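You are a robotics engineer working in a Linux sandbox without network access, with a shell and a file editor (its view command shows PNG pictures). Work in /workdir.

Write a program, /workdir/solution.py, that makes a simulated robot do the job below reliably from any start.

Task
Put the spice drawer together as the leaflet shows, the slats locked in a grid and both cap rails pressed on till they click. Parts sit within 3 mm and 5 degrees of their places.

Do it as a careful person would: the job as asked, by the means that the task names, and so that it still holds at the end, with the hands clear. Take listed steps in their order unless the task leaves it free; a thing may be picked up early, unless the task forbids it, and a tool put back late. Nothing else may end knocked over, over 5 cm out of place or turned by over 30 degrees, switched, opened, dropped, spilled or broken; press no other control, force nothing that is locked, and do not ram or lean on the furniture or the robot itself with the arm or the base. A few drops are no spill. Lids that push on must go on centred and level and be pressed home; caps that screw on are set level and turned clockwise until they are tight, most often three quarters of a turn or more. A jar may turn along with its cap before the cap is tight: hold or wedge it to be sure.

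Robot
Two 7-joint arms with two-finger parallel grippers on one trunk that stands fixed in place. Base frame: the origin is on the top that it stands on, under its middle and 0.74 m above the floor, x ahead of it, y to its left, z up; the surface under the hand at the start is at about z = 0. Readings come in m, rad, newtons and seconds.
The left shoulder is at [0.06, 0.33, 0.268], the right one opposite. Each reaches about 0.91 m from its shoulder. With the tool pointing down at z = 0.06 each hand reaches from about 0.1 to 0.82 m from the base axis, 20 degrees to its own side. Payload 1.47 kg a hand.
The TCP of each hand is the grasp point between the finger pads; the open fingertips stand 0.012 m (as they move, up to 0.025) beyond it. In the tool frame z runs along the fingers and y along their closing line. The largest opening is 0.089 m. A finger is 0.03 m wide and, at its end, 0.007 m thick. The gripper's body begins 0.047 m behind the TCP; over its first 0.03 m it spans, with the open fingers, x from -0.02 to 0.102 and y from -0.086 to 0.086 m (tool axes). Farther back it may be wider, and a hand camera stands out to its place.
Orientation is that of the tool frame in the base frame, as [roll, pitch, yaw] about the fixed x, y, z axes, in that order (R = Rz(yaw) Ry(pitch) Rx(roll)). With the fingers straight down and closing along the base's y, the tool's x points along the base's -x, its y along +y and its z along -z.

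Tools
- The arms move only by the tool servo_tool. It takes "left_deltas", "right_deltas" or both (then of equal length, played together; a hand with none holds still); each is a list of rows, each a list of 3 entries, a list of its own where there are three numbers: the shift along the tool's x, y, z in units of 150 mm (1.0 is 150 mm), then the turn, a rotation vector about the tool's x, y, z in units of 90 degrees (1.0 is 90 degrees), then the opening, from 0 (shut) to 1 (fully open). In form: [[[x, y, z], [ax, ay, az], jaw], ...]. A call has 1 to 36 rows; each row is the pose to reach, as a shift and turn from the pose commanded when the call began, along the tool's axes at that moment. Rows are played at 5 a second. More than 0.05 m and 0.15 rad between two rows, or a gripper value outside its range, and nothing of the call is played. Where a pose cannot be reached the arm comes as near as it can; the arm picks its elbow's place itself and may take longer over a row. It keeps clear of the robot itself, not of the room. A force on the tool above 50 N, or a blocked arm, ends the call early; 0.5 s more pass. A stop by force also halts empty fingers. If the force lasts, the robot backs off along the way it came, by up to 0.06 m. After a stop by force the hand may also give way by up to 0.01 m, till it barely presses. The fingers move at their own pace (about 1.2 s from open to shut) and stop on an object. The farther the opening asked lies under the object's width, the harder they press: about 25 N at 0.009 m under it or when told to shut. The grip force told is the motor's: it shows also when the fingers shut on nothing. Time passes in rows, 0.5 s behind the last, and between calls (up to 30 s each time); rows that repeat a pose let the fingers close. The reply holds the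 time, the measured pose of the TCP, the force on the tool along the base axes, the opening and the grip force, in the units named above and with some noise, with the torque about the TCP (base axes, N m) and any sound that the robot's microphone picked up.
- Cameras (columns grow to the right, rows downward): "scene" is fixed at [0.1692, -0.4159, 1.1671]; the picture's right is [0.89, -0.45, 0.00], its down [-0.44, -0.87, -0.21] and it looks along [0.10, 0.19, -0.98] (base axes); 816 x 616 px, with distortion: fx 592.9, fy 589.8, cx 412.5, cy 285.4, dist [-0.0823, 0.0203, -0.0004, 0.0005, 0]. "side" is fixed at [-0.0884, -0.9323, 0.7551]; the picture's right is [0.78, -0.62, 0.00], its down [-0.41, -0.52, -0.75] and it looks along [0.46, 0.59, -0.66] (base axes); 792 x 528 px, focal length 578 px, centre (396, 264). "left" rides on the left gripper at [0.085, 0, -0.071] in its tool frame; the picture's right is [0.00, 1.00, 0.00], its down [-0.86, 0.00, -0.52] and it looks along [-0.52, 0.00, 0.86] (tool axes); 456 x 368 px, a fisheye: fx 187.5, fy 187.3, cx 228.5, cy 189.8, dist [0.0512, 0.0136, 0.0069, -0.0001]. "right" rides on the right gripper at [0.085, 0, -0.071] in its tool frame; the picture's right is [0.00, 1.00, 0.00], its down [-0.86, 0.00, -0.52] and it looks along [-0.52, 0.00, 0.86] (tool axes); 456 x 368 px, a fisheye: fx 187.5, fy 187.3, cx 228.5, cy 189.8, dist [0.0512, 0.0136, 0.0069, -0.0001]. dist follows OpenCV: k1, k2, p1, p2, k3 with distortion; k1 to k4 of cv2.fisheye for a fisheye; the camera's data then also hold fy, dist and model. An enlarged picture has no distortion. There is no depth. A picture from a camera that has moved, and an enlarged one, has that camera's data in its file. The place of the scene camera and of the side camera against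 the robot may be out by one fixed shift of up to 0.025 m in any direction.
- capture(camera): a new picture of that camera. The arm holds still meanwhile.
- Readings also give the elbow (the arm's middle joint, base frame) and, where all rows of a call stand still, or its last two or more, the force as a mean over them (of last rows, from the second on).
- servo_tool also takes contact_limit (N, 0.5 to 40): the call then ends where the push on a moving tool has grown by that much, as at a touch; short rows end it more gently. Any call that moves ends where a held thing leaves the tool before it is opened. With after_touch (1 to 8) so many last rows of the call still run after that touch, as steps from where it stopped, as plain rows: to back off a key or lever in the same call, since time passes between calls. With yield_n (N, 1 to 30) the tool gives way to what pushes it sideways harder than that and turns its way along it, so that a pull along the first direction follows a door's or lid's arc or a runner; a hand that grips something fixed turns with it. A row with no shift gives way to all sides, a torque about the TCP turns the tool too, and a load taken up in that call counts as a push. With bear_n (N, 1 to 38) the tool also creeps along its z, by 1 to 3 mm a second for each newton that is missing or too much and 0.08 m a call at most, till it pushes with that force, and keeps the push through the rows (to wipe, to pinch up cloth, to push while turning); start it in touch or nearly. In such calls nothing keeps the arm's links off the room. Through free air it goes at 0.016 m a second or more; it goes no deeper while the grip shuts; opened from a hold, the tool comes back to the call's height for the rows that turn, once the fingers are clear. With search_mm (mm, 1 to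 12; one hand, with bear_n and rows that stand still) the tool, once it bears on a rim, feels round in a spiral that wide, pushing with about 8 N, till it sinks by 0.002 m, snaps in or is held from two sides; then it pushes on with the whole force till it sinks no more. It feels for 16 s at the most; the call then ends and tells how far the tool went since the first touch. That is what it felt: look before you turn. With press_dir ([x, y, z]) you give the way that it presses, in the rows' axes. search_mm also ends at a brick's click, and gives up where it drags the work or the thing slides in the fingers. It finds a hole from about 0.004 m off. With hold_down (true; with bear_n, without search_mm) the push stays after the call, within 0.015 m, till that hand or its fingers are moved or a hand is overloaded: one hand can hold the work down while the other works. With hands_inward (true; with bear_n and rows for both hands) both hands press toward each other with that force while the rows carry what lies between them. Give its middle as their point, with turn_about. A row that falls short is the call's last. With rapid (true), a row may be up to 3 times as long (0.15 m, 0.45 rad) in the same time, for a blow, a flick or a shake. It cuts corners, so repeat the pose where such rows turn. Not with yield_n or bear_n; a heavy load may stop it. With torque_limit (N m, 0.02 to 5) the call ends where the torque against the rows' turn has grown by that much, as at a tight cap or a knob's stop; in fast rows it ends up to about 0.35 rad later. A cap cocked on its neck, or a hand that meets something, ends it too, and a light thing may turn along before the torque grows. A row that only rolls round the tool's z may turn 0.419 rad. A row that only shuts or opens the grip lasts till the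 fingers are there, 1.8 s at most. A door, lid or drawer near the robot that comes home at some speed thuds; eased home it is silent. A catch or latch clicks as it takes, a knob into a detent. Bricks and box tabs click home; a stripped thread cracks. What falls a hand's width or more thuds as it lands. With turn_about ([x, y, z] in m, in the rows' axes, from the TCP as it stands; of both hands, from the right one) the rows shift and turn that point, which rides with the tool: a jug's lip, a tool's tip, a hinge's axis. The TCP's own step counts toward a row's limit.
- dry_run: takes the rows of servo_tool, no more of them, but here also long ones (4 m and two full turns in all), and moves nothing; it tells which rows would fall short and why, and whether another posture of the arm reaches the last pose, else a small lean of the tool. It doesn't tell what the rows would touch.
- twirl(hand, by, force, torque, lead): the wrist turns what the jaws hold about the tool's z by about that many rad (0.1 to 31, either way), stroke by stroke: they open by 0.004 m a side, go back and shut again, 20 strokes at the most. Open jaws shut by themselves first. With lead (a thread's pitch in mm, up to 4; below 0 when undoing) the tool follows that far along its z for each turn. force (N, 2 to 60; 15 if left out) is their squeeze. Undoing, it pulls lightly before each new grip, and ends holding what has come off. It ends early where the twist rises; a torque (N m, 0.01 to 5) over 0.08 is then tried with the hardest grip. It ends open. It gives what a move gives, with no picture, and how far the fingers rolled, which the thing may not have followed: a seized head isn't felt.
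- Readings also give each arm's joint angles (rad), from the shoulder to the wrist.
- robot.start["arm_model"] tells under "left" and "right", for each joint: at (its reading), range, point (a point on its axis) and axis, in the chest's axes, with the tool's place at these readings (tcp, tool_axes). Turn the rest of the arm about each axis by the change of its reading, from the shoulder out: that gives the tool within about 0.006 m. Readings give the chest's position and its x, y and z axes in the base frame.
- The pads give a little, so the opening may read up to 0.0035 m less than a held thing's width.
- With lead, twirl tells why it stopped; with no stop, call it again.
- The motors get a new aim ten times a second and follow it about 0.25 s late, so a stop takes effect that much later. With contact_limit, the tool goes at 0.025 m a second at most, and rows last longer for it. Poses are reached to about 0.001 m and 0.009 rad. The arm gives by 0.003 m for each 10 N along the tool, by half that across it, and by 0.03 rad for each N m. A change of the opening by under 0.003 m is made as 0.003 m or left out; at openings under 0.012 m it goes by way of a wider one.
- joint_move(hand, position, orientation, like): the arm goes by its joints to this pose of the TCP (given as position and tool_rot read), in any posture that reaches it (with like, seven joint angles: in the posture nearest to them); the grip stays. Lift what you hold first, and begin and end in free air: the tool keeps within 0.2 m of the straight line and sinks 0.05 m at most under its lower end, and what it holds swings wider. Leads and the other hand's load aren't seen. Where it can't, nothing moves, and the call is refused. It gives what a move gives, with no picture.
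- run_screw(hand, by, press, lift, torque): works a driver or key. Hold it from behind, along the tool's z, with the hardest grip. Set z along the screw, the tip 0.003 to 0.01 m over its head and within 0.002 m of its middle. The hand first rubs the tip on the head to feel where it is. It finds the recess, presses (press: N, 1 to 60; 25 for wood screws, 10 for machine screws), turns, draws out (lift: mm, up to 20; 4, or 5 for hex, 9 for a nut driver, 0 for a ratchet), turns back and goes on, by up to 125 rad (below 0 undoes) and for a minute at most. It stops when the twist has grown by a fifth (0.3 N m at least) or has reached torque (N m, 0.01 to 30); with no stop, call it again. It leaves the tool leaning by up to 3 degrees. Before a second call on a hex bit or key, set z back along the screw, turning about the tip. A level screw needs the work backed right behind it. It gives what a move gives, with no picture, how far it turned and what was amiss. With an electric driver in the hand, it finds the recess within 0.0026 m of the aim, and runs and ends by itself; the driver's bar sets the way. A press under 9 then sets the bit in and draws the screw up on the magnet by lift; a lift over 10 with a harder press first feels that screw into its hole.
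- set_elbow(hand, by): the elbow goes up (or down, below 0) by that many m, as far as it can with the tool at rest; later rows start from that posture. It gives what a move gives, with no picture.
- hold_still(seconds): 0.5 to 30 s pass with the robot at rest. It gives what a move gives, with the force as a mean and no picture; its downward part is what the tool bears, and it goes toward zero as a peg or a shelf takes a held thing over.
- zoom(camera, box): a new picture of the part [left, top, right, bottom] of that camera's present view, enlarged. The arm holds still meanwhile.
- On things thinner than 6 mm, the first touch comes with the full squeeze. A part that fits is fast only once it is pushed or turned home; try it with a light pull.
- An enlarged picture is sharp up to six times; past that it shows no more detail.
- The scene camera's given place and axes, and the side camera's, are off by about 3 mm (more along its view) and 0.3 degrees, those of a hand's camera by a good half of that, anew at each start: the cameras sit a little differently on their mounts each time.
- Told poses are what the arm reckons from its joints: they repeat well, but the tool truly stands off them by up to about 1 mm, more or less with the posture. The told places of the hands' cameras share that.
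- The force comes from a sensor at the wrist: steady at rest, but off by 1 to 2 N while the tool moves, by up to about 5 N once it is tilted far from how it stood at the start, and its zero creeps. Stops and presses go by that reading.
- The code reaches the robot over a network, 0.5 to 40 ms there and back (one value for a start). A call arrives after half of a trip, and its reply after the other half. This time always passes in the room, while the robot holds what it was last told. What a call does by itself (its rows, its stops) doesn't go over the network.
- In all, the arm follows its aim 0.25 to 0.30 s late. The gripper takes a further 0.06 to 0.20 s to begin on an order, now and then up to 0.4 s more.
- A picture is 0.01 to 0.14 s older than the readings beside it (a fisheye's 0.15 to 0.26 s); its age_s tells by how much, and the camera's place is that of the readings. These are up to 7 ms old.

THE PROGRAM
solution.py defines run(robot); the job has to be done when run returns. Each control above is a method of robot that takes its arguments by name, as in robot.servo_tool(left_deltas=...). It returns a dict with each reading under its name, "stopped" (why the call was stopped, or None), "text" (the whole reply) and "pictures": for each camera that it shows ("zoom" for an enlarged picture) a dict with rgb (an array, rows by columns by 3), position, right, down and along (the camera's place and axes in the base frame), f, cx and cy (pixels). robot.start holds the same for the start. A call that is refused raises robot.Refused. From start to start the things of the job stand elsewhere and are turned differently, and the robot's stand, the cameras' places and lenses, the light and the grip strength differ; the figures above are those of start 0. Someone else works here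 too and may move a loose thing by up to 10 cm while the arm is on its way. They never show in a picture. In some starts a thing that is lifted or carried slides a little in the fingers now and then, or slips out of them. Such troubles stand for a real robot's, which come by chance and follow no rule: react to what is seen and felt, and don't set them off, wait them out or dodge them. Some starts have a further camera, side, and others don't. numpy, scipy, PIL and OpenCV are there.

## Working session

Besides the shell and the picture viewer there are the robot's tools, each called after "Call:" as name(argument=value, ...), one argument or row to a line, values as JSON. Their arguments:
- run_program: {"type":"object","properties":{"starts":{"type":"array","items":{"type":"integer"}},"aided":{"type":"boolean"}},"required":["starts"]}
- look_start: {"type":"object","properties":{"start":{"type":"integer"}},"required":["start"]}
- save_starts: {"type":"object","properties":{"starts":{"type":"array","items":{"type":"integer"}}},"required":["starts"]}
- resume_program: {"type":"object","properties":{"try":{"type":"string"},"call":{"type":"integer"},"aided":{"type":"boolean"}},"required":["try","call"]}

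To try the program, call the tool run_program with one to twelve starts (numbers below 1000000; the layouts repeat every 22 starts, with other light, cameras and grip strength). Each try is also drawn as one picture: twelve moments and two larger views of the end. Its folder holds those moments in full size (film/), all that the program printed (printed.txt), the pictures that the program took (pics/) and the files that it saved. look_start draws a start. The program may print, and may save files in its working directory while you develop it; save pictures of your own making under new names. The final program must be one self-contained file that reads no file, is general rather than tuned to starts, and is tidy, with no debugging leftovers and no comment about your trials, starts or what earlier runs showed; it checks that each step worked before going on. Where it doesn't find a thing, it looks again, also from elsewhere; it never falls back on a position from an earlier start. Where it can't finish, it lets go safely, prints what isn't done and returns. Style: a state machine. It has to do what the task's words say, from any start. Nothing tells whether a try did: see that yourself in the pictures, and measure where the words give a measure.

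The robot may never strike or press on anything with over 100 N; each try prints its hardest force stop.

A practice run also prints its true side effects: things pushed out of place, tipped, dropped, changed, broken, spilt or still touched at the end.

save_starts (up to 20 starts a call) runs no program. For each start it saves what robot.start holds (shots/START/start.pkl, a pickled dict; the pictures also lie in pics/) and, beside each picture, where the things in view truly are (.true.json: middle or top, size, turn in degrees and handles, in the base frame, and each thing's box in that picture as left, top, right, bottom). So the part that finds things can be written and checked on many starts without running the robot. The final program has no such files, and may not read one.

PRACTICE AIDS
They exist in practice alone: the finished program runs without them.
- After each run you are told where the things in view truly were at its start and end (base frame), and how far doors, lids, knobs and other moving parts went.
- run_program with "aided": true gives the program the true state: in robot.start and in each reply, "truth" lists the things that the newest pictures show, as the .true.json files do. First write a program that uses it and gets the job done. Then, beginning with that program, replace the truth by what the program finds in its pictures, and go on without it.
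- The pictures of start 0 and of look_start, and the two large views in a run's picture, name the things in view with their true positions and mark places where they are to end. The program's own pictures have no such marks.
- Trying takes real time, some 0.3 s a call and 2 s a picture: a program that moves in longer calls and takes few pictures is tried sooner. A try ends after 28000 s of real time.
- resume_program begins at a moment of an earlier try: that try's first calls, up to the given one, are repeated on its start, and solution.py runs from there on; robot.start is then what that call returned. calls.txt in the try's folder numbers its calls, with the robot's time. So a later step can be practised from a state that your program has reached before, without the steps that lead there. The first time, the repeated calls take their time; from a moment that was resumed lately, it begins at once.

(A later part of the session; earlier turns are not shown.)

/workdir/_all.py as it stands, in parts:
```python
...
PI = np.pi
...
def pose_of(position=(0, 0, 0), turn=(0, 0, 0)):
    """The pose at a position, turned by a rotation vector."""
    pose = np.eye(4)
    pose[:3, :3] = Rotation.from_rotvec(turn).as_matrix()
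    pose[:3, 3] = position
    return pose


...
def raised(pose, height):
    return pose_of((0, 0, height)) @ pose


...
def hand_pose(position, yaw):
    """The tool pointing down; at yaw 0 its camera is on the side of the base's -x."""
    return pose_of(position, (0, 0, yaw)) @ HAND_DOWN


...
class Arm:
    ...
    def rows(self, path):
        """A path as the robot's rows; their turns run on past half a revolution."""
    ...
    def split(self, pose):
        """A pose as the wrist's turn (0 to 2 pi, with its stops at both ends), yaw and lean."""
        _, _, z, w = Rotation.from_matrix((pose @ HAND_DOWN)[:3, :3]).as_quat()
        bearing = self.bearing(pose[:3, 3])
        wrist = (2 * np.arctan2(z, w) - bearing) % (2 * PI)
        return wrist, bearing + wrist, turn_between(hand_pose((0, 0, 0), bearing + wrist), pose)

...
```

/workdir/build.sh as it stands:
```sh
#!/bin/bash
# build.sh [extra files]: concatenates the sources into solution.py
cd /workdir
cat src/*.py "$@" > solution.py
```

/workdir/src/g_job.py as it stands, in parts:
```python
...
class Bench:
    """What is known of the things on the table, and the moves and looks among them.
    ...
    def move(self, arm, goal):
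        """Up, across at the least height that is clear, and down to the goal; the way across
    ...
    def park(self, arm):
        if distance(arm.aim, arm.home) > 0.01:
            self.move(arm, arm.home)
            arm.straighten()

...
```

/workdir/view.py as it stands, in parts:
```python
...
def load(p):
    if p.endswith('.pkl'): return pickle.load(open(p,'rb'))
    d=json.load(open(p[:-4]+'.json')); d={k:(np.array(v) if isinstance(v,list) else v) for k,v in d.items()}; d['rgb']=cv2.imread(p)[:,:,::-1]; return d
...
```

```bash
cd /workdir && grep -n mounts runs/042_start*/log.txt | cut -c1-220; awk '/^CHOOSE \[the back/{p=1} /^CHOOSE \[the right short/{exit} p{print}' runs/042_start43/log.txt | cut -c1-150 | grep -v "feel False" 
```

```text
runs/042_start37/log.txt:22:    mounts ['(-1.6 -1.3 0.3 | 0.09 -0.10 -0.06)', '(-0.2 0.2 0.7 | 0.23 0.00 0.05)'] (314.7 -180.6 0.0 | 0.00 0.00 0.09)
runs/042_start38/log.txt:5:    mounts ['(-0.1 -2.6 4.5 | 0.17 -0.01 -0.16)', '(0.5 0.5 0.9 | -0.00 -0.11 0.08)'] (314.6 -180.0 0.0 | 0.00 0.00 0.10)
runs/042_start39/log.txt:5:    mounts ['(-1.0 1.0 3.3 | -0.07 -0.02 0.09)', '(0.2 -1.1 -0.5 | -0.00 0.06 -0.05)'] (314.0 -180.0 0.0 | 0.00 0.00 0.00)
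runs/042_start40/log.txt:5:    mounts ['(-1.0 -0.8 0.2 | 0.28 -0.06 0.10)', '(0.8 1.0 1.5 | -0.10 0.24 0.02)'] (315.0 -180.2 0.0 | 0.00 0.00 0.09)
runs/042_start41/log.txt:5:    mounts ['(-0.3 -0.9 3.7 | 0.04 0.04 -0.01)', '(-0.5 -0.7 -1.9 | 0.00 -0.00 0.06)'] (314.8 -180.5 0.0 | 0.00 0.00 0.10)
runs/042_start42/log.txt:22:    mounts ['(-0.8 -1.3 -1.8 | 0.13 0.12 -0.05)', '(-1.2 -1.4 3.4 | 0.17 0.00 0.17)'] (314.8 -180.0 0.0 | 0.00 0.00 0.00)
runs/042_start43/log.txt:22:    mounts ['(-0.4 -1.6 3.9 | 0.11 0.06 -0.08)', '(-0.8 0.9 4.1 | 0.04 -0.05 0.12)'] (315.8 -180.8 0.0 | 0.00 0.00 0.07)
runs/042_start44/log.txt:27:    mounts ['(-1.5 0.9 1.7 | -0.02 -0.01 -0.02)', '(-0.1 0.0 2.4 | 0.09 -0.06 0.01)'] (314.7 -180.4 0.0 | 0.00 0.00 -0.06)
CHOOSE [the back panel] call 54 t=132 cpu=48
LOCATE [the back panel] call 54 t=132 cpu=48
    fit back panel v22-22 (330.0 23.9 4.8 | -0.08 0.14 -179.90) step [ 0.5  0.6 -0.3 -0.   0.3  1.3] sup 0.83 end 0.54 n 178 ev 85
PICK [the back panel] call 57 t=168 cpu=49
    grasp left q 0 along 0 open 36 w 12.0 (0.0 0.0 68.6 | 180.00 0.00 180.00)
ALIGN [the back panel] call 63 t=177 cpu=49
    fit frame v23-24 (315.7 -180.4 -0.0 | -0.00 -0.00 0.05) step [-0.1  0.3 -0.  -0.  -0.  -0.3] sup 0.73 end 0.69 n 785 ev 295
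    fit back panel v23-23 (399.4 -179.9 106.3 | 0.03 -0.90 90.23) step [ -0.3  -0.  -13.4  -0.  -16.    0.1] sup 0.51 end 0.22 n 86 ev 14
    fit back panel v23-23 (399.5 -173.9 111.3 | 0.05 -5.60 90.11) step [ -0.   -0.2  -8.7   0.1 -98.   -1.9] sup 0.55 end 0.28 n 85 ev 17
    fit back panel v23-23 (397.9 -183.8 119.5 | 0.03 -0.01 90.24) step [-3.2  1.4 -0.2 -0.  -0.5  0.5] sup 0.47 end 0.35 n 73 ev 9
INSERT [the back panel] call 66 t=182 cpu=49
      feel True (419.7 -180.7 26.3 | 0.02 0.13 90.10) [-0.3   0.7   0.2  -0.03  0.02 -0.04]
      feel True (419.7 -180.7 26.2 | 0.02 0.13 90.10) [-0.6   1.    0.7   0.    0.03 -0.03]
      feel True (419.7 -180.7 26.2 | 0.02 0.13 90.10) [-0.6   1.1   0.9   0.03  0.05 -0.03]
ALIGN [the back panel] call 81 t=204 cpu=49
    fit frame v25-26 (315.6 -181.0 -0.0 | -0.00 -0.00 0.03) step [-0.1 -0.5 -0.  -0.  -0.  -0.4] sup 0.76 end 0.71 n 797 ev 323
    fit back panel v25-25 (399.7 -181.2 108.9 | -0.04 -0.45 90.25) step [ -1.8  -0.2 -10.9  -0.   -9.2   0.6] sup 0.47 end 0.44 n 84 ev 10
    fit back panel v25-25 (399.3 -172.9 112.8 | -0.03 -6.15 90.19) step [  -0.3    0.1   -7.4    0.1 -108.6   -0.6] sup 0.54 end 0.37 n 83 ev 16
    fit back panel v25-25 (400.7 -183.7 120.2 | -0.03 0.12 90.27) step [-3.6 -1.2  0.4  0.1  0.7  0.9] sup 0.46 end 0.46 n 76 ev 9
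INSERT [the back panel] call 84 t=207 cpu=49
      feel True (419.9 -180.8 26.0 | 0.02 0.13 90.10) [-0.8   1.3   2.    0.18  0.08 -0.04]
      feel True (419.7 -180.8 26.0 | 0.09 0.13 90.10) [-0.7   0.9   0.1  -0.15  0.03 -0.09]
      feel True (419.7 -180.7 26.0 | 0.09 0.13 90.22) [-0.8   1.1   1.1   0.08  0.05  0.  ]
ALIGN [the back panel] call 99 t=228 cpu=49
    fit frame v27-28 (315.6 -180.9 -0.0 | -0.00 -0.00 0.01) step [ 0.   0.1 -0.  -0.  -0.  -0.3] sup 0.76 end 0.71 n 786 ev 319
    fit back panel v27-27 (398.4 -184.0 115.6 | 0.09 -0.07 90.21) step [-2.7  1.2 -4.5 -0.  -1.6 -0.1] sup 0.48 end 0.43 n 77 ev 10
    fit back panel v27-27 (399.1 -179.5 103.6 | 0.09 -1.40 90.31) step [  0.2   0.5 -16.5  -0.  -24.8   1.7] sup 0.69 end 0.50 n 94 ev 32
INSERT [the back panel] call 102 t=231 cpu=50
      feel True (419.8 -180.1 83.1 | 0.21 0.38 90.19) [ 0.1   0.2  -1.4  -0.01  0.01  0.01]
      feel True (420.0 -174.4 64.2 | 0.21 0.61 90.19) [ 0.2   0.7  -0.2   0.03 -0.01  0.04]
      feel True (420.3 -174.4 64.1 | 0.21 0.61 90.19) [ 0.3   0.6   0.2  -0.05 -0.01  0.  ]
ALIGN [the back panel] call 117 t=251 cpu=50
    fit frame v29-30 (315.9 -180.8 -0.0 | -0.00 -0.00 -0.03) step [ 0.3  0.1 -0.  -0.  -0.  -0.7] sup 0.74 end 0.70 n 837 ev 328
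    fit back panel v29-29 (401.9 -177.3 122.3 | 0.19 0.97 90.29) step [ 2.9 -0.6  2.  -0.3  6.3  1.6] sup 0.48 end 0.27 n 88 ev 11
    fit back panel v29-29 (401.6 -187.7 122.4 | 0.20 7.23 90.18) step [  1.7  -0.2   1.5  -0.1 115.6  -0.6] sup 0.64 end 0.42 n 101 ev 29
ALIGN [the back panel] call 120 t=253 cpu=50
    fit frame v31-32 (315.3 -180.8 -0.0 | -0.00 -0.00 -0.02) step [-0.5  0.  -0.  -0.  -0.   0.3] sup 0.75 end 0.71 n 858 ev 341
    fit back panel v31-31 (401.1 -179.0 119.4 | 0.37 0.74 90.06) step [ 0.7  0.2 -0.7  0.1  0.8 -0.5] sup 0.62 end 0.45 n 100 ev 27
INSERT [the back panel] call 123 t=255 cpu=50
      feel True (419.9 -177.2 71.4 | 0.37 0.92 90.06) [ 0.    0.   -1.7   0.03  0.    0.01]
ALIGN [the back panel] call 136 t=272 cpu=50
    fit frame v33-34 (315.8 -180.7 -0.0 | -0.00 -0.00 -0.01) step [ 0.4  0.1 -0.  -0.  -0.   0.1] sup 0.74 end 0.70 n 860 ev 339
    fit back panel v33-33 (401.9 -175.6 122.7 | 0.29 1.39 89.93) step [ 3.  -0.6  2.9 -0.4  7.2  0.9] sup 0.51 end 0.47 n 94 ev 15
    fit back panel v33-33 (401.6 -187.9 117.5 | 0.31 7.30 90.01) step [ -0.5  -0.4  -2.9  -0.1 110.5   1.7] sup 0.63 end 0.41 n 113 ev 32
INSERT [the back panel] call 139 t=275 cpu=50
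VERIFY [the back panel] call 160 t=305 cpu=50
    fit frame v35-36 (315.8 -181.0 -0.0 | -0.00 -0.00 -0.02) step [ 0.1 -0.3 -0.  -0.  -0.  -0.1] sup 0.67 end 0.61 n 759 ev 245
    fit back panel v35-36 (419.8 -182.1 8.4 | -0.18 -0.05 89.84) step [-1.4  1.   0.4 -3.1 -0.8 -2.6] sup 0.69 end 0.54 n 573 ev 193
    fit back panel v35-36 (419.7 -182.2 8.3 | -0.08 -0.01 89.85) step [-1.2  1.1  0.3 -1.4 -0.1 -2.3] sup 0.68 end 0.53 n 579 ev 190
      misfit [1.8 0.3]
CHOOSE [the front] call 165 t=312 cpu=51
LOCATE [the front] call 165 t=312 cpu=51
    fit front v37-37 (330.1 -476.4 3.7 | -0.04 -0.13 0.09) step [-0.9  0.9  0.1 -0.6 -0.1 -0.2] sup 0.84 end 0.62 n 401 ev 195
PICK [the front] call 171 t=332 cpu=54
    grasp right q 0 along 0 open 40 w 16.0 (0.0 -26.0 98.4 | 180.00 0.00 -0.00)
ALIGN [the front] call 177 t=342 cpu=54
    fit frame v38-39 (316.7 -180.5 0.0 | 0.00 -0.00 -0.02) step [ 0.9  0.5  0.   0.  -0.  -0.1] sup 0.65 end 0.62 n 544 ev 166
    fit front v38-38 (230.9 -181.1 116.1 | -0.40 -0.19 -89.57) step [ 0.1  0.4 -4.1 -5.4 -3.   0.7] sup 0.67 end 0.48 n 195 ev 62
INSERT [the front] call 180 t=347 cpu=54
    ! right right hand out of reach, approached as far as the arm can: row 3 (row 3: the arm would meet the robot's body; short by 0.003 m and 0.0 rad
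    ! right right hand out of reach, approached as far as the arm can: row 1 (row 1: the arm would meet the robot's body; short by 0.003 m and 0.0 rad
      feel True (212.9 -180.1 25.1 | 0.01 -0.02 -90.03) [ 0.1   0.1  -5.5  -0.09  0.02  0.03]
    ! right right hand out of reach, approached as far as the arm can: row 1 (row 1: the arm would meet the robot's body; short by 0.003 m and 0.0 rad
    ! right right hand out of reach, approached as far as the arm can: row 1 (row 1: the arm would meet the robot's body; short by 0.003 m and 0.0 rad
      feel True (212.9 -180.1 25.1 | 0.01 -0.02 -90.03) [ 0.    0.   -5.4  -0.08  0.    0.04]
    ! right right hand out of reach, approached as far as the arm can: row 1 (row 1: the arm would meet the robot's body; short by 0.003 m and 0.0 rad
    ! right right hand out of reach, approached as far as the arm can: row 1 (row 1: the arm would meet the robot's body; short by 0.003 m and 0.0 rad
      feel True (212.9 -180.1 25.1 | 0.01 -0.02 -90.03) [ 0.1   0.1  -5.5  -0.1   0.    0.01]
ALIGN [the front] call 198 t=370 cpu=54
    fit frame v40-41 (316.5 -180.6 0.0 | 0.00 -0.00 0.02) step [-0.2 -0.1  0.   0.  -0.   0.7] sup 0.66 end 0.62 n 553 ev 172
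    fit front v40-40 (232.6 -179.7 119.4 | -0.22 0.03 -90.14) step [-1.  -0.2  0.2 -1.9  0.8  0.1] sup 0.71 end 0.58 n 199 ev 72
INSERT [the front] call 201 t=373 cpu=54
      feel True (212.2 -180.8 6.0 | -0.22 -0.03 -90.02) [-0.3   0.2  -5.4  -0.04  0.    0.  ]
VERIFY [the front] call 220 t=401 cpu=54
    fit frame v42-43 (316.7 -180.1 0.0 | 0.00 0.00 0.13) step [0.2 0.5 0.  0.  0.  2. ] sup 0.67 end 0.58 n 553 ev 176
    fit front v42-43 (212.0 -179.6 5.6 | 0.22 1.01 -90.42) step [-0.3  0.3 -2.5  3.9 17.7 -7.7] sup 0.58 end 0.60 n 1159 ev 271
    fit front v42-43 (212.6 -181.1 7.5 | 0.18 0.03 -90.03) step [ 0.8  0.8 -0.6  3.1  0.5 -2.9] sup 0.61 end 0.55 n 1184 ev 313
      misfit [ 1.6 -0.5]
```

```bash
cd /workdir && awk '/^CHOOSE \[the front/{p=1} /^CHOOSE \[the right short/{p=0} /^CHOOSE \[the far long/{p=1} /^CHOOSE \[the near long/{p=0} p{print}' runs/042_start37/log.txt | cut -c1-150 | grep -v "feel False" 
```

```text
CHOOSE [the front] call 98 t=224 cpu=47
LOCATE [the front] call 98 t=224 cpu=47
    fit front v29-29 (329.9 -476.9 4.8 | -0.09 -0.16 0.11) step [-0.2  0.1 -0.1 -0.6 -0.4  0.1] sup 0.84 end 0.62 n 401 ev 196
PICK [the front] call 104 t=244 cpu=50
    grasp right q 0 along 0 open 40 w 16.1 (0.0 -26.0 98.4 | 180.00 0.00 -0.00)
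ALIGN [the front] call 110 t=254 cpu=50
    fit frame v30-31 (315.0 -180.2 -0.0 | -0.00 0.00 -0.01) step [ 0.7  0.6 -0.  -0.   0.  -0.5] sup 0.71 end 0.58 n 539 ev 194
    fit front v30-30 (230.1 -181.6 114.7 | -0.49 -0.16 -89.71) step [ 0.4  0.1 -5.2 -5.  -3.1  1.2] sup 0.67 end 0.48 n 206 ev 66
INSERT [the front] call 113 t=259 cpu=50
    ! right right hand out of reach, approached as far as the arm can: row 3 (row 3: the arm would meet the robot's body; short by 0.003 m and 0.0 rad
    ! right right hand out of reach, approached as far as the arm can: row 1 (row 1: the arm would meet the robot's body; short by 0.003 m and 0.0 rad
      feel True (210.4 -179.9 24.4 | -0.32 0.06 -90.06) [ 0.5  -0.2  -5.4   0.04  0.08  0.04]
    ! right right hand out of reach, approached as far as the arm can: row 1 (row 1: the arm would meet the robot's body; short by 0.003 m and 0.0 rad
    ! right right hand out of reach, approached as far as the arm can: row 1 (row 1: the arm would meet the robot's body; short by 0.003 m and 0.0 rad
      feel True (210.7 -180.0 24.5 | -0.19 0.06 -90.06) [ 0.3  -0.2  -5.5   0.05  0.07  0.03]
    ! right right hand out of reach, approached as far as the arm can: row 1 (row 1: the arm would meet the robot's body; short by 0.003 m and 0.0 rad
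    ! right right hand out of reach, approached as far as the arm can: row 1 (row 1: the arm would meet the robot's body; short by 0.003 m and 0.0 rad
      feel True (210.7 -180.0 24.5 | -0.19 0.06 -90.06) [ 0.5  -0.2  -5.2   0.03  0.08  0.04]
ALIGN [the front] call 131 t=282 cpu=50
    fit frame v32-33 (314.5 -180.0 0.0 | 0.00 -0.00 0.05) step [-0.4  0.3  0.   0.  -0.   1. ] sup 0.69 end 0.57 n 563 ev 193
    fit front v32-32 (230.9 -179.2 120.9 | 0.11 0.33 -90.00) step [-0.9  0.   1.1 -1.7  2.7  1.1] sup 0.72 end 0.63 n 200 ev 74
INSERT [the front] call 134 t=285 cpu=50
VERIFY [the front] call 153 t=313 cpu=51
    fit frame v34-35 (314.7 -180.1 0.0 | 0.00 0.00 0.19) step [ 0.2 -0.1  0.   0.   0.   2.5] sup 0.67 end 0.57 n 558 ev 181
    fit front v34-35 (210.4 -181.2 7.3 | 0.03 -0.02 -89.85) step [ 1.1  0.8 -0.8  0.5 -0.4  1.7] sup 0.63 end 0.56 n 1189 ev 332
    fit front v34-35 (210.4 -181.1 7.4 | 0.00 -0.01 -89.85) step [ 0.7  0.7 -0.6  0.1 -0.2 -0.7] sup 0.63 end 0.55 n 1189 ev 329
      misfit [ 1.1 -0.6]
CHOOSE [the far long slat] call 263 t=495 cpu=54
LOCATE [the far long slat] call 263 t=495 cpu=54
    fit long slat v51-51 (330.1 -385.9 5.0 | -0.04 -0.06 -179.89) step [-0.6  0.   0.1  0.   0.1  0.9] sup 0.80 end 0.63 n 146 ev 66
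PICK [the far long slat] call 269 t=514 cpu=55
    grasp right q 0 along -35 open 30 w 6.0 (-35.0 0.0 59.8 | 180.00 0.00 180.00)
ALIGN [the far long slat] call 275 t=524 cpu=55
    fit frame v52-53 (314.8 -180.6 -0.0 | -0.00 -0.00 0.09) step [ 1.   0.5 -0.  -0.  -0.  -0.3] sup 0.62 end 0.52 n 450 ev 119
    fit long slat v52-52 (339.5 -180.9 114.2 | -0.32 0.07 -90.04) step [-0.2 -0.3 -5.7 -0.1 -1.8 -1.9] sup 0.60 end 0.48 n 64 ev 16
INSERT [the far long slat] call 278 t=529 cpu=56
ALIGN [the far long slat] call 284 t=537 cpu=56
    fit frame v54-55 (314.8 -180.5 -0.0 | -0.00 -0.00 0.12) step [ 0.   0.1 -0.  -0.  -0.   0.4] sup 0.61 end 0.51 n 468 ev 124
    fit long slat v54-54 (341.0 -180.0 116.8 | -0.22 0.01 -90.06) step [-0.8 -0.3 -3.7 -0.1 -1.  -1.4] sup 0.65 end 0.48 n 64 ev 19
INSERT [the far long slat] call 287 t=539 cpu=56
      feel True (347.8 -181.6 14.9 | -0.22 -0.10 -90.18) [ 0.   -0.2   0.9  -0.04  0.02  0.03]
      feel True (347.7 -181.6 14.9 | -0.33 -0.10 -90.18) [-0.3  -0.4   0.5   0.04  0.02  0.03]
      feel True (347.8 -181.8 14.9 | -0.33 -0.22 -90.18) [-0.2  -0.4   0.9  -0.05  0.05  0.  ]
VERIFY [the far long slat] call 307 t=566 cpu=56
    fit frame v56-57 (314.4 -180.6 -0.0 | 0.00 0.00 0.18) step [-0.3 -0.1 -0.   0.   0.   1.1] sup 0.59 end 0.63 n 466 ev 111
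    fit long slat v56-57 (347.8 -179.1 8.1 | 0.34 -0.05 -89.85) step [-1.3 -0.6  0.1  5.9 -0.9  0.5] sup 0.71 end 0.24 n 390 ev 142
    fit long slat v56-57 (347.6 -179.7 8.0 | 0.08 -0.02 -89.85) step [-0.8 -0.4  0.   1.5 -0.4 -0.4] sup 0.70 end 0.14 n 392 ev 137
      misfit [0.9 0.1]
```

```bash
cd /workdir && for r in runs/0[2-4]*; do [ -f $r/log.txt ] && awk -v r=$r '/^[A-Z]/{s=$0} /meet the robot/{c[s]++} END{for(k in c) print r, k, c[k]}' $r/log.txt; done | cut -c1-120 | head -50; grep -n "meet the robot" runs/042_start37/calls.txt | head -3 | cut -c1-700; sed -n 118,135p runs/042_start37/calls.txt | cut -c1-260
```

```text
runs/024_start11 LOCATE [the front] call 171 t=355 cpu=48 1
runs/024_start2 LOCATE [the back panel] call 102 t=268 cpu=68 3
runs/024_start9 LOCATE [the back panel] call 158 t=302 cpu=63 8
runs/028_start14 DISLODGE [the far long slat] call 923 t=2238 cpu=591 15
runs/028_start3 DISLODGE [the far long slat] call 667 t=1506 cpu=409 2
runs/036_start22 INSERT [the front] call 105 t=244 cpu=62 6
runs/036_start22 LOCATE [the right short slat] call 187 t=384 cpu=75 2
runs/036_start25 PICK [the left cap rail] call 431 t=824 cpu=83 1
runs/036_start25 PICK [the left cap rail] call 353 t=661 cpu=51 1
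runs/036_start25 PICK [the left cap rail] call 405 t=770 cpu=72 1
runs/036_start25 PICK [the left cap rail] call 379 t=715 cpu=62 1
runs/042_start37 INSERT [the front] call 113 t=259 cpu=50 6
runs/042_start43 INSERT [the front] call 180 t=347 cpu=54 6
118 266.3 s servo_tool
119 267.7 s servo_tool
120 269.1 s servo_tool
121 270.4 s servo_tool
122 272.0 s servo_tool
123 273.6 s servo_tool
124 275.1 s servo_tool
125 276.7 s servo_tool
126 278.3 s servo_tool
127 279.1 s servo_tool
128 279.8 s servo_tool
129 280.6 s servo_tool
130 281.4 s servo_tool
131 282.1 s servo_tool
132 284.9 s servo_tool
133 284.9 s zoom
134 284.9 s zoom
135 286.6 s servo_tool
```

```bash
cd /workdir && cat src/f_grasps.py
```

```text
# ---------------------------------------------------------------- grasps

SLANTS = 0.15 * np.arange(-4, 5)
BITES = np.array([26, 19, 14, 11.5, 8, 4.7]) * MM  # how far the fingertips reach over a part


class Grasp(NamedTuple):
    """The tool's pose in a part's axes, and the fingers' distance when they meet it and before.

    quarter counts right angles round the part's length from the grasp that comes from its top;
    along is the distance from its middle. A part that is pinched at a slant swings into line as
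    it is lifted: in_line is the grasp that it has then.
    """
    pose: np.ndarray
    width: float
    opening: float
    quarter: int
    along: float
    cost: float
    in_line: "Grasp | None" = None

    @property
    def lifted(self):
        return self.in_line or self

    def clears(self, pose, solid):
        """Whether the hand keeps off a solid, open and shut, when the part is at this pose."""
        tool = pose @ self.pose
        return (Solid((backed(tool, 2 * MM), hand_boxes(self.opening))).gap(solid) > 2 * MM
                and Solid((tool, hand_boxes(self.width))).gap(solid) > 0.7 * MM)


def jaws_on(width, height, bite, slant, yaw):
    """The tool's pose, from the middle of a bar's top, and the width that its fingers take in
    when they reach by bite past both edges of that top."""
    drop = width * abs(np.sin(slant))
    skew = min(height, (bite + drop) / np.cos(slant)) * np.sin(slant)
    span = width * np.cos(slant) + abs(skew)
    return rolled(slant) @ hand_pose((0, -skew / 2, tip_reach(span) - bite - drop / 2), yaw), span


@cache
def grasps_of(shape, quarter, slant=0.0):
    """The grasps of a shape from one side, or at a slant to it, the best first."""
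    turn, solid, grasps = rolled(quarter * PI / 2), Solid((np.eye(4), shape.boxes)), []
    pitch, penalty = (0.01, 10 + 8 * abs(slant)) if slant else (0.005, 0)
    for handle in shape.handles:
        low, high = np.sort(apply(inverse(turn), handle), axis=0)
        _, width, height = high - low
        swings = slant and width < 2 * height
        if abs(slant) > 0.35 and not swings:
            continue
        count = (high[0] - 4 * MM) // pitch * (high[0] > 0.02)
        bites = [bite for bite in (BITES[2:] if slant else BITES) if bite < height + 0.008]
        places, bites = np.arange(-count, count + 1) * pitch, bites[:3 if slant else 5]
        for yaw, along, (shallow, bite) in itertools.product((0, PI), places, enumerate(bites)):
            top = turn @ pose_of((along, (low[1] + high[1]) / 2, high[2]))
            pose, span = jaws_on(width, height, bite, slant, yaw)
            if (span + 6 * MM > FULL_OPENING
                    or Solid((top @ pose, hand_boxes(span + 4 * MM))).gap(solid) < 1.5 * MM):
                continue
            off = (abs(abs(along) - shape.aside) / 2 if quarter
                   else abs(along * np.cos(yaw) + shape.lead))
            cost = off / 0.02 + 0.6 * shallow + penalty
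            straight = top @ jaws_on(width, height, bite, 0, yaw)[0]
            in_line = Grasp(straight, width, width + 0.012, quarter, along, 0) if swings else None
            grasps += [Grasp(top @ pose, span, min(span + spare * MM, FULL_OPENING), quarter, along,
                             cost + 0.5 * narrow, in_line)
                       for narrow, spare in enumerate((24, 12, 6))]
    return sorted(grasps, key=lambda grasp: grasp.cost)
```

```bash
cd /workdir && cat > tail_probe.py <<'EOF'


def run(robot):
    b = Bench(robot)
    arm = b.arms[1]
    b.park(b.arms[0]); b.park(arm)
    for yaw in (PI / 2, 3 * PI / 2):
        b.move(arm, hand_pose((0.215, -0.18, 0.26), yaw))
        print('yaw', round(np.degrees(yaw)), 'wrist', round(arm.split(arm.aim)[0], 2))
        for dy in (0, 0.015, -0.015):
            out = []
            for x in (0.20, 0.19, 0.186, 0.182, 0.178, 0.17, 0.16, 0.15):
                path = [hand_pose((x, -0.18 + dy, z), yaw) for z in np.arange(0.25, 0.085, -0.01)]
                t = robot.dry_run(**arm.rows(path))['text']
                ok = 'every row is in reach' in t
                out.append('%.3f:%s' % (x, 'ok' if ok else t.replace('\n', ' ')[:75]))
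            print('  dy', dy, ' | '.join(out))
EOF
./build.sh tail_probe.py
```

```text
(no output)
```

Call:
run_program(
  starts=[37],
)

```text
start 37: the program ran to its end; ended at 29 s after 54 calls; force stops 0; side effects: none; picture: runs/043_start37/film.png
truly, at the start (base frame, m): drawer back panel middle [0.33, 0.025, 0.04], turned 180.0 degrees; spice drawer front middle [0.33, -0.499, 0.055], turned 0.0 degrees; short divider slat middle [0.33, 0.078, 0.032], turned 0.0 degrees; short divider slat middle [0.33, 0.126, 0.032], turned 0.0 degrees; short divider slat middle [0.33, 0.174, 0.032], turned 0.0 degrees; long divider slat middle [0.33, -0.385, 0.032], turned 0.0 degrees; long divider slat middle [0.33, -0.433, 0.032], turned 0.0 degrees; cap rail middle [0.281, 0.296, 0.007], turned -101.0 degrees; cap rail middle [0.354, -0.646, 0.007], turned 116.0 degrees; drawer leaflet middle [0.614, -0.166, 0.133], turned -89.0 degrees; drawer frame middle [0.315, -0.18, 0.046], turned -90.0 degrees
truly, at the end (base frame, m): drawer back panel middle [0.33, 0.025, 0.04], turned 180.0 degrees; spice drawer front middle [0.33, -0.499, 0.055], turned 0.0 degrees; short divider slat middle [0.33, 0.078, 0.032], turned 0.0 degrees; short divider slat middle [0.33, 0.126, 0.032], turned 0.0 degrees; short divider slat middle [0.33, 0.174, 0.032], turned 0.0 degrees; long divider slat middle [0.33, -0.385, 0.032], turned 0.0 degrees; long divider slat middle [0.33, -0.433, 0.032], turned 0.0 degrees; cap rail middle [0.281, 0.296, 0.007], turned -101.0 degrees; cap rail middle [0.354, -0.646, 0.007], turned 116.0 degrees; drawer frame middle [0.315, -0.18, 0.046], turned -90.0 degrees; drawer leaflet middle [0.614, -0.166, 0.133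], turned -89.0 degrees
yaw 90 wrist 0.8
  dy 0 0.200:ok | 0.190:ok | 0.186:ok | 0.182:ok | 0.178:ok | 0.170:ok | 0.160:ok | 0.150:ok
  dy 0.015 0.200:ok | 0.190:ok | 0.186:ok | 0.182:ok | 0.178:ok | 0.170:ok | 0.160:ok | 0.150:ok
  dy -0.015 0.200:ok | 0.190:ok | 0.186:ok | 0.182:ok | 0.178:ok | 0.170:ok | 0.160:ok | 0.150:right hand would fall short: row 16, 17 (row 16: joint 4, 7 at its end (1 i
yaw 270 wrist 3.94
  dy 0 0.200:ok | 0.190:ok | 0.186:ok | 0.182:ok | 0.178:ok | 0.170:ok | 0.160:ok | 0.150:ok
  dy 0.015 0.200:ok | 0.190:ok | 0.186:ok | 0.182:ok | 0.178:ok | 0.170:ok | 0.160:ok | 0.150:ok
  dy -0.015 0.200:ok | 0.190:ok | 0.186:ok | 0.182:ok | 0.178:ok | 0.170:ok | 0.160:ok | 0.150:ok
```

```bash
cd /workdir && grep -n "meet the robot" runs/042_start37/log.txt | head -3 | cut -c1-420; awk '/^INSERT \[the front/{p=1} /^VERIFY \[the front/{p=0} p{print}' runs/042_start37/log.txt | grep -v '!' | cut -c1-130; cat > tail_probe.py <<'EOF'


def run(robot):
    robot.start['pictures'] = {}
    b = Bench(robot)
    arm = b.arms[1]
    arm.opening = 0
    def say(tag, r):
        print(tag, np.round(r['right_position'], 4), np.round(r['right_joint angles'], 3), np.round(r['right_elbow'], 3), [l[:260] for l in r['text'].splitlines() if 'reach' in l])
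    say('start', robot.start)
    down = [raised(arm.aim, -0.004 * k) for k in (1, 2, 3)]
    print('dry', robot.dry_run(**arm.rows(down))['text'][:400])
    for dx, dy in ((0.003, 0), (0, 0.003), (0.006, 0), (0, 0.006), (0, -0.006)):
        print('dry', dx, dy, robot.dry_run(**arm.rows([pose_of((dx, dy, 0)) @ p for p in down]))['text'][:200])
    r = robot.servo_tool(**arm.rows(down)); say('plain', r)
EOF
./build.sh tail_probe.py
```

```text
104:    ! right right hand out of reach, approached as far as the arm can: row 3 (row 3: the arm would meet the robot's body; short by 0.003 m and 0.0 rad)
106:    ! right right hand out of reach, approached as far as the arm can: row 1 (row 1: the arm would meet the robot's body; short by 0.003 m and 0.0 rad)
108:    ! right right hand out of reach, approached as far as the arm can: row 1 (row 1: the arm would meet the robot's body; short by 0.003 m and 0.0 rad)
INSERT [the front] call 113 t=259 cpu=50
      feel False (209.6 -180.2 112.9 | -0.19 0.12 -90.29) [ 0.5  -0.3  -5.4   0.04  0.12  0.01]
      feel False (210.1 -180.4 106.0 | -0.31 0.12 -90.29) [ 0.3  -0.2  -5.2   0.03  0.09  0.  ]
      feel False (210.4 -180.4 99.4 | 0.09 -0.17 -89.83) [ 0.3  -0.2  -5.5   0.03  0.1   0.01]
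      feel False (210.3 -180.4 92.7 | 0.09 -0.17 -89.72) [ 0.2  -0.2  -5.1   0.03  0.07  0.  ]
      feel False (210.1 -180.0 85.4 | -0.02 -0.05 -90.12) [ 0.8  -0.2  -5.2   0.05  0.02  0.09]
      feel False (210.5 -180.3 78.4 | 0.09 -0.17 -90.01) [ 2.4  -0.8  -4.7  -0.08 -0.14  0.06]
      feel False (210.3 -180.3 71.3 | -0.19 -0.05 -89.95) [ 0.8  -0.3  -5.    0.02  0.03  0.07]
      feel False (210.2 -180.3 61.2 | -0.19 0.06 -89.95) [ 0.8  -0.4  -5.6   0.02  0.07  0.02]
      feel False (210.5 -180.3 51.8 | -0.19 0.06 -89.95) [ 0.9  -0.3  -5.5   0.02  0.09  0.07]
      feel False (210.5 -180.5 41.1 | -0.19 -0.05 -90.06) [ 0.7  -0.2  -5.5   0.    0.04  0.08]
      feel False (210.6 -180.2 31.6 | -0.19 0.06 -90.06) [ 0.7  -0.1  -5.6   0.03  0.06  0.03]
      feel False (210.4 -179.9 24.3 | -0.32 0.06 -90.06) [ 0.7  -0.3  -5.4   0.05  0.1   0.04]
      feel True (210.4 -179.9 24.4 | -0.32 0.06 -90.06) [ 0.5  -0.2  -5.4   0.04  0.08  0.04]
      feel False (210.7 -180.0 24.5 | -0.19 0.06 -90.06) [ 0.2  -0.1  -5.4   0.03  0.05  0.03]
      feel True (210.7 -180.0 24.5 | -0.19 0.06 -90.06) [ 0.3  -0.2  -5.5   0.05  0.07  0.03]
      feel False (210.7 -180.0 24.5 | -0.19 0.06 -90.06) [ 0.5  -0.3  -5.6   0.06  0.1   0.03]
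      feel True (210.7 -180.0 24.5 | -0.19 0.06 -90.06) [ 0.5  -0.2  -5.2   0.03  0.08  0.04]
ALIGN [the front] call 131 t=282 cpu=50
    fit frame v32-33 (314.5 -180.0 0.0 | 0.00 -0.00 0.05) step [-0.4  0.3  0.   0.  -0.   1. ] sup 0.69 end 0.57 n 563 ev 193
    fit front v32-32 (230.9 -179.2 120.9 | 0.11 0.33 -90.00) step [-0.9  0.   1.1 -1.7  2.7  1.1] sup 0.72 end 0.63 n 200 ev 74
INSERT [the front] call 134 t=285 cpu=50
      feel False (209.7 -180.7 113.1 | 0.11 0.33 -90.00) [ 0.2  -0.1  -5.5   0.    0.09  0.  ]
      feel False (209.6 -180.6 106.0 | 0.11 0.33 -90.00) [ 0.2  -0.1  -5.2   0.01  0.08  0.  ]
      feel False (209.5 -181.1 98.8 | 0.11 0.33 -90.00) [ 0.2  -0.2  -5.4   0.02  0.09  0.  ]
      feel False (209.4 -181.2 91.9 | 0.11 0.33 -90.00) [ 0.   -0.4  -5.2   0.06  0.06  0.01]
      feel False (209.7 -180.5 85.2 | 0.11 0.33 -90.00) [ 0.3  -0.3  -5.2   0.03  0.11  0.  ]
      feel False (210.2 -180.7 78.0 | 0.11 0.10 -89.88) [ 2.4   1.5  -6.4   0.24 -0.14  0.01]
      feel False (210.0 -180.7 76.5 | -0.00 -0.01 -89.88) [ 0.7   1.   -5.    0.07  0.03  0.03]
      feel False (210.0 -180.9 65.7 | -0.06 -0.12 -89.88) [ 0.8   0.   -5.7   0.04  0.07  0.04]
      feel False (210.2 -180.8 55.9 | -0.06 -0.12 -89.88) [ 0.4  -0.3  -5.    0.06  0.12  0.01]
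      feel False (210.3 -180.8 45.9 | -0.06 -0.12 -89.88) [ 0.3   0.3  -5.2   0.04  0.11  0.02]
      feel False (210.4 -180.5 36.0 | -0.06 -0.01 -89.88) [ 0.9   0.1  -5.7   0.08  0.06  0.02]
      feel False (210.2 -181.0 25.6 | -0.06 -0.12 -89.88) [ 1.1  -0.2  -5.4   0.02  0.07  0.01]
      feel False (210.5 -180.8 15.8 | -0.06 -0.12 -89.88) [ 1.2  -0.6  -5.9   0.04  0.    0.05]
      feel False (210.7 -180.7 7.0 | 0.05 -0.07 -89.88) [ 0.2  -0.7  -2.    0.03  0.04  0.01]
```

Call:
resume_program(
  try="042_start37",
  call=129,
)

```text
start 37: the program ran to its end; ended at 281 s after 7 calls; force stops 0; side effects: wd front is still touched; picture: runs/044_start37/film.png
truly, at the start (base frame, m): drawer back panel middle [0.33, 0.025, 0.04], turned 180.0 degrees; spice drawer front middle [0.33, -0.499, 0.055], turned 0.0 degrees; short divider slat middle [0.33, 0.078, 0.032], turned 0.0 degrees; short divider slat middle [0.33, 0.126, 0.032], turned 0.0 degrees; short divider slat middle [0.33, 0.174, 0.032], turned 0.0 degrees; long divider slat middle [0.33, -0.385, 0.032], turned 0.0 degrees; long divider slat middle [0.33, -0.433, 0.032], turned 0.0 degrees; cap rail middle [0.281, 0.296, 0.007], turned -101.0 degrees; cap rail middle [0.354, -0.646, 0.007], turned 116.0 degrees; drawer leaflet middle [0.614, -0.166, 0.133], turned -89.0 degrees; drawer frame middle [0.315, -0.18, 0.046], turned -90.0 degrees
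truly, at the end (base frame, m): drawer back panel middle [0.419, -0.179, 0.043], turned 90.0 degrees; spice drawer front middle [0.188, -0.179, 0.077], turned -90.0 degrees; short divider slat middle [0.33, 0.078, 0.032], turned 0.0 degrees; short divider slat middle [0.33, 0.126, 0.032], turned 0.0 degrees; short divider slat middle [0.33, 0.174, 0.032], turned 0.0 degrees; long divider slat middle [0.33, -0.385, 0.032], turned 0.0 degrees; long divider slat middle [0.33, -0.433, 0.032], turned 0.0 degrees; cap rail middle [0.281, 0.296, 0.007], turned -101.0 degrees; cap rail middle [0.354, -0.646, 0.007], turned 116.0 degrees; drawer frame middle [0.314, -0.18, 0.046], turned -90.0 degrees; drawer leaflet middle [0.614, -0.166, 0.133], turned -89.0 degrees
start [ 0.1847 -0.1794  0.1283] [-0.382 -1.946  1.014  2.934  1.107  2.049  1.393] [-0.186 -0.183  0.186] ["right hand out of reach, approached as far as the arm can: row 1 (row 1: the arm would meet the robot's body; short by 0.003 m and 0.0 rad)"]
dry right hand would fall short: row 1, 2, 3 (row 1: the arm would meet the robot's body; short by 0.004 m and 0.0 rad; another posture of the arm reaches the last pose)
dry 0.003 0 right hand would fall short: row 1, 2, 3 (row 1: the arm would meet the robot's body; short by 0.005 m and 0.0 rad; another posture of the arm reaches the last pose)
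dry 0 0.003 right hand would fall short: row 1, 2, 3 (row 1: the arm would meet the robot's body; short by 0.005 m and 0.0 rad; another posture of the arm reaches the last pose)
dry 0.006 0 right hand would fall short: row 1, 2, 3 (row 1: the arm would meet the robot's body; short by 0.007 m and 0.0 rad; another posture of the arm reaches the last pose)
dry 0 0.006 right hand would fall short: row 1, 2, 3 (row 1: the arm would meet the robot's body; short by 0.007 m and 0.0 rad; another posture of the arm reaches the last pose)
dry 0 -0.006 right hand would fall short: row 1, 2, 3 (row 1: the arm would meet the robot's body; short by 0.007 m and 0.0 rad; another posture of the arm reaches the last pose)
plain [ 0.1847 -0.1794  0.1283] [-0.382 -1.946  1.014  2.934  1.107  2.049  1.393] [-0.186 -0.183  0.186] ["right hand out of reach, approached as far as the arm can: row 1 (row 1: the arm would meet the robot's body; short by 0.004 m and 0.0 rad)"]
```

```bash
cd /workdir && cat > tail_probe.py <<'EOF'


def run(robot):
    robot.start['pictures'] = {}
    b = Bench(robot)
    arm = b.arms[1]
    arm.opening = 0
    def say(tag, r):
        print(tag, r['time_s'], np.round(r['right_position'], 4), np.round(r['right_tool_rot'], 3), np.round(r['right_joint angles'], 3), np.round(r['right_elbow'], 3), np.round(r['right_contact_force'], 1), [l[:260] for l in r['text'].splitlines() if not l.startswith(('left', 'right_', 'chest', 'time'))])
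    say('start', robot.start)
    for k in range(3):
        try:
            r = robot.set_elbow(hand='right', by=0.2); say('elbow', r)
        except robot.Refused as e:
            print('refused', e)
    down = [raised(arm.aim, -0.004 * k) for k in (1, 2, 3)]
    print('dry', robot.dry_run(**arm.rows(down))['text'][:400])
    r = robot.servo_tool(**arm.rows(down)); say('plain', r)
EOF
./build.sh tail_probe.py
```

```text
(no output)
```

Call:
resume_program(
  try="042_start37",
  call=113,
)

```text
start 37: the program ran to its end; ended at 264 s after 5 calls; force stops 0; side effects: wd front is still touched; picture: runs/045_start37/film.png
truly, at the start (base frame, m): drawer back panel middle [0.33, 0.025, 0.04], turned 180.0 degrees; spice drawer front middle [0.33, -0.499, 0.055], turned 0.0 degrees; short divider slat middle [0.33, 0.078, 0.032], turned 0.0 degrees; short divider slat middle [0.33, 0.126, 0.032], turned 0.0 degrees; short divider slat middle [0.33, 0.174, 0.032], turned 0.0 degrees; long divider slat middle [0.33, -0.385, 0.032], turned 0.0 degrees; long divider slat middle [0.33, -0.433, 0.032], turned 0.0 degrees; cap rail middle [0.281, 0.296, 0.007], turned -101.0 degrees; cap rail middle [0.354, -0.646, 0.007], turned 116.0 degrees; drawer leaflet middle [0.614, -0.166, 0.133], turned -89.0 degrees; drawer frame middle [0.315, -0.18, 0.046], turned -90.0 degrees
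truly, at the end (base frame, m): drawer back panel middle [0.419, -0.179, 0.043], turned 90.0 degrees; spice drawer front middle [0.207, -0.181, 0.156], turned -90.0 degrees; short divider slat middle [0.33, 0.078, 0.032], turned 0.0 degrees; short divider slat middle [0.33, 0.126, 0.032], turned 0.0 degrees; short divider slat middle [0.33, 0.174, 0.032], turned 0.0 degrees; long divider slat middle [0.33, -0.385, 0.032], turned 0.0 degrees; long divider slat middle [0.33, -0.433, 0.032], turned 0.0 degrees; cap rail middle [0.281, 0.296, 0.007], turned -101.0 degrees; cap rail middle [0.354, -0.646, 0.007], turned 116.0 degrees; drawer frame middle [0.315, -0.18, 0.046], turned -90.0 degrees; drawer leaflet middle [0.614, -0.166, 0.133], turned -89.0 degrees
start 259.1 [ 0.2047 -0.1813  0.2186] [ 3.138  0.005 -1.567] [-0.374 -1.477  0.71   2.73   0.733  1.791  1.466] [-0.196 -0.193  0.335] [ 0.4  0.  -5.3] ['0.92 times; it has an f, cx and cy of its own']
elbow 260.7 [ 0.2041 -0.1812  0.2189] [ 3.138  0.005 -1.567] [ 0.471 -1.044  0.251  2.805  0.227  1.372  2.121] [-0.149 -0.422  0.459] [ 0.   0.  -5.4] ['right hand out of reach, approached as far as the arm can: row 1']
elbow 261.7 [ 0.204 -0.181  0.219] [ 3.138  0.005 -1.567] [ 0.635 -1.018  0.126  2.81   0.117  1.347  2.243] [-0.123 -0.457  0.466] [ 0.4 -0.4 -5.4] ['right hand out of reach, approached as far as the arm can: row 1']
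elbow 262.6 [ 0.204  -0.181   0.2192] [ 3.138  0.005 -1.567] [ 0.634 -1.019  0.126  2.808  0.117  1.347  2.243] [-0.123 -0.456  0.466] [ 0.4 -0.3 -5.1] ['right hand out of reach, approached as far as the arm can: row 1']
dry every row is in reach
plain 263.7 [ 0.2043 -0.1811  0.2067] [ 3.138  0.005 -1.567] [ 0.634 -1.018  0.133  2.845  0.124  1.312  2.239] [-0.123 -0.456  0.466] [ 0.3 -0.2 -5.7] ["right joints allow a turn about the tool's z of: [1.222, -6.283]"]
```

```bash
cd /workdir && ls runs/*/data.pkl | wc -l && du -sh runs && cat > t26.py <<'EOF'
"""collects the first view of each ALIGN with its scene"""
from dev import *
out=[]
for path in sorted(glob.glob('runs/0[234]*/data.pkl')):
    run=os.path.dirname(path)
    if int(run[5:8])<24: continue
    try: d=pickle.load(open(path,'rb'))
    except Exception as e: print(run,e); continue
    k=0
    while k<len(d):
        if d[k]['tag']=='align' and d[k].get('held') and k+1<len(d) and d[k+1]['tag']=='align' and np.allclose(d[k]['told'],d[k+1]['told'],atol=1e-3):
            out.append((run,k,d[k])); k+=2
        else: k+=1
pickle.dump(out,open('aligns.pkl','wb')); print(len(out))
EOF
python t26.py; ls -la aligns.pkl
```

```text
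82
6.7G	runs
303
-rw-r--r-- 1 agent agent 190082756 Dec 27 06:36 aligns.pkl
```

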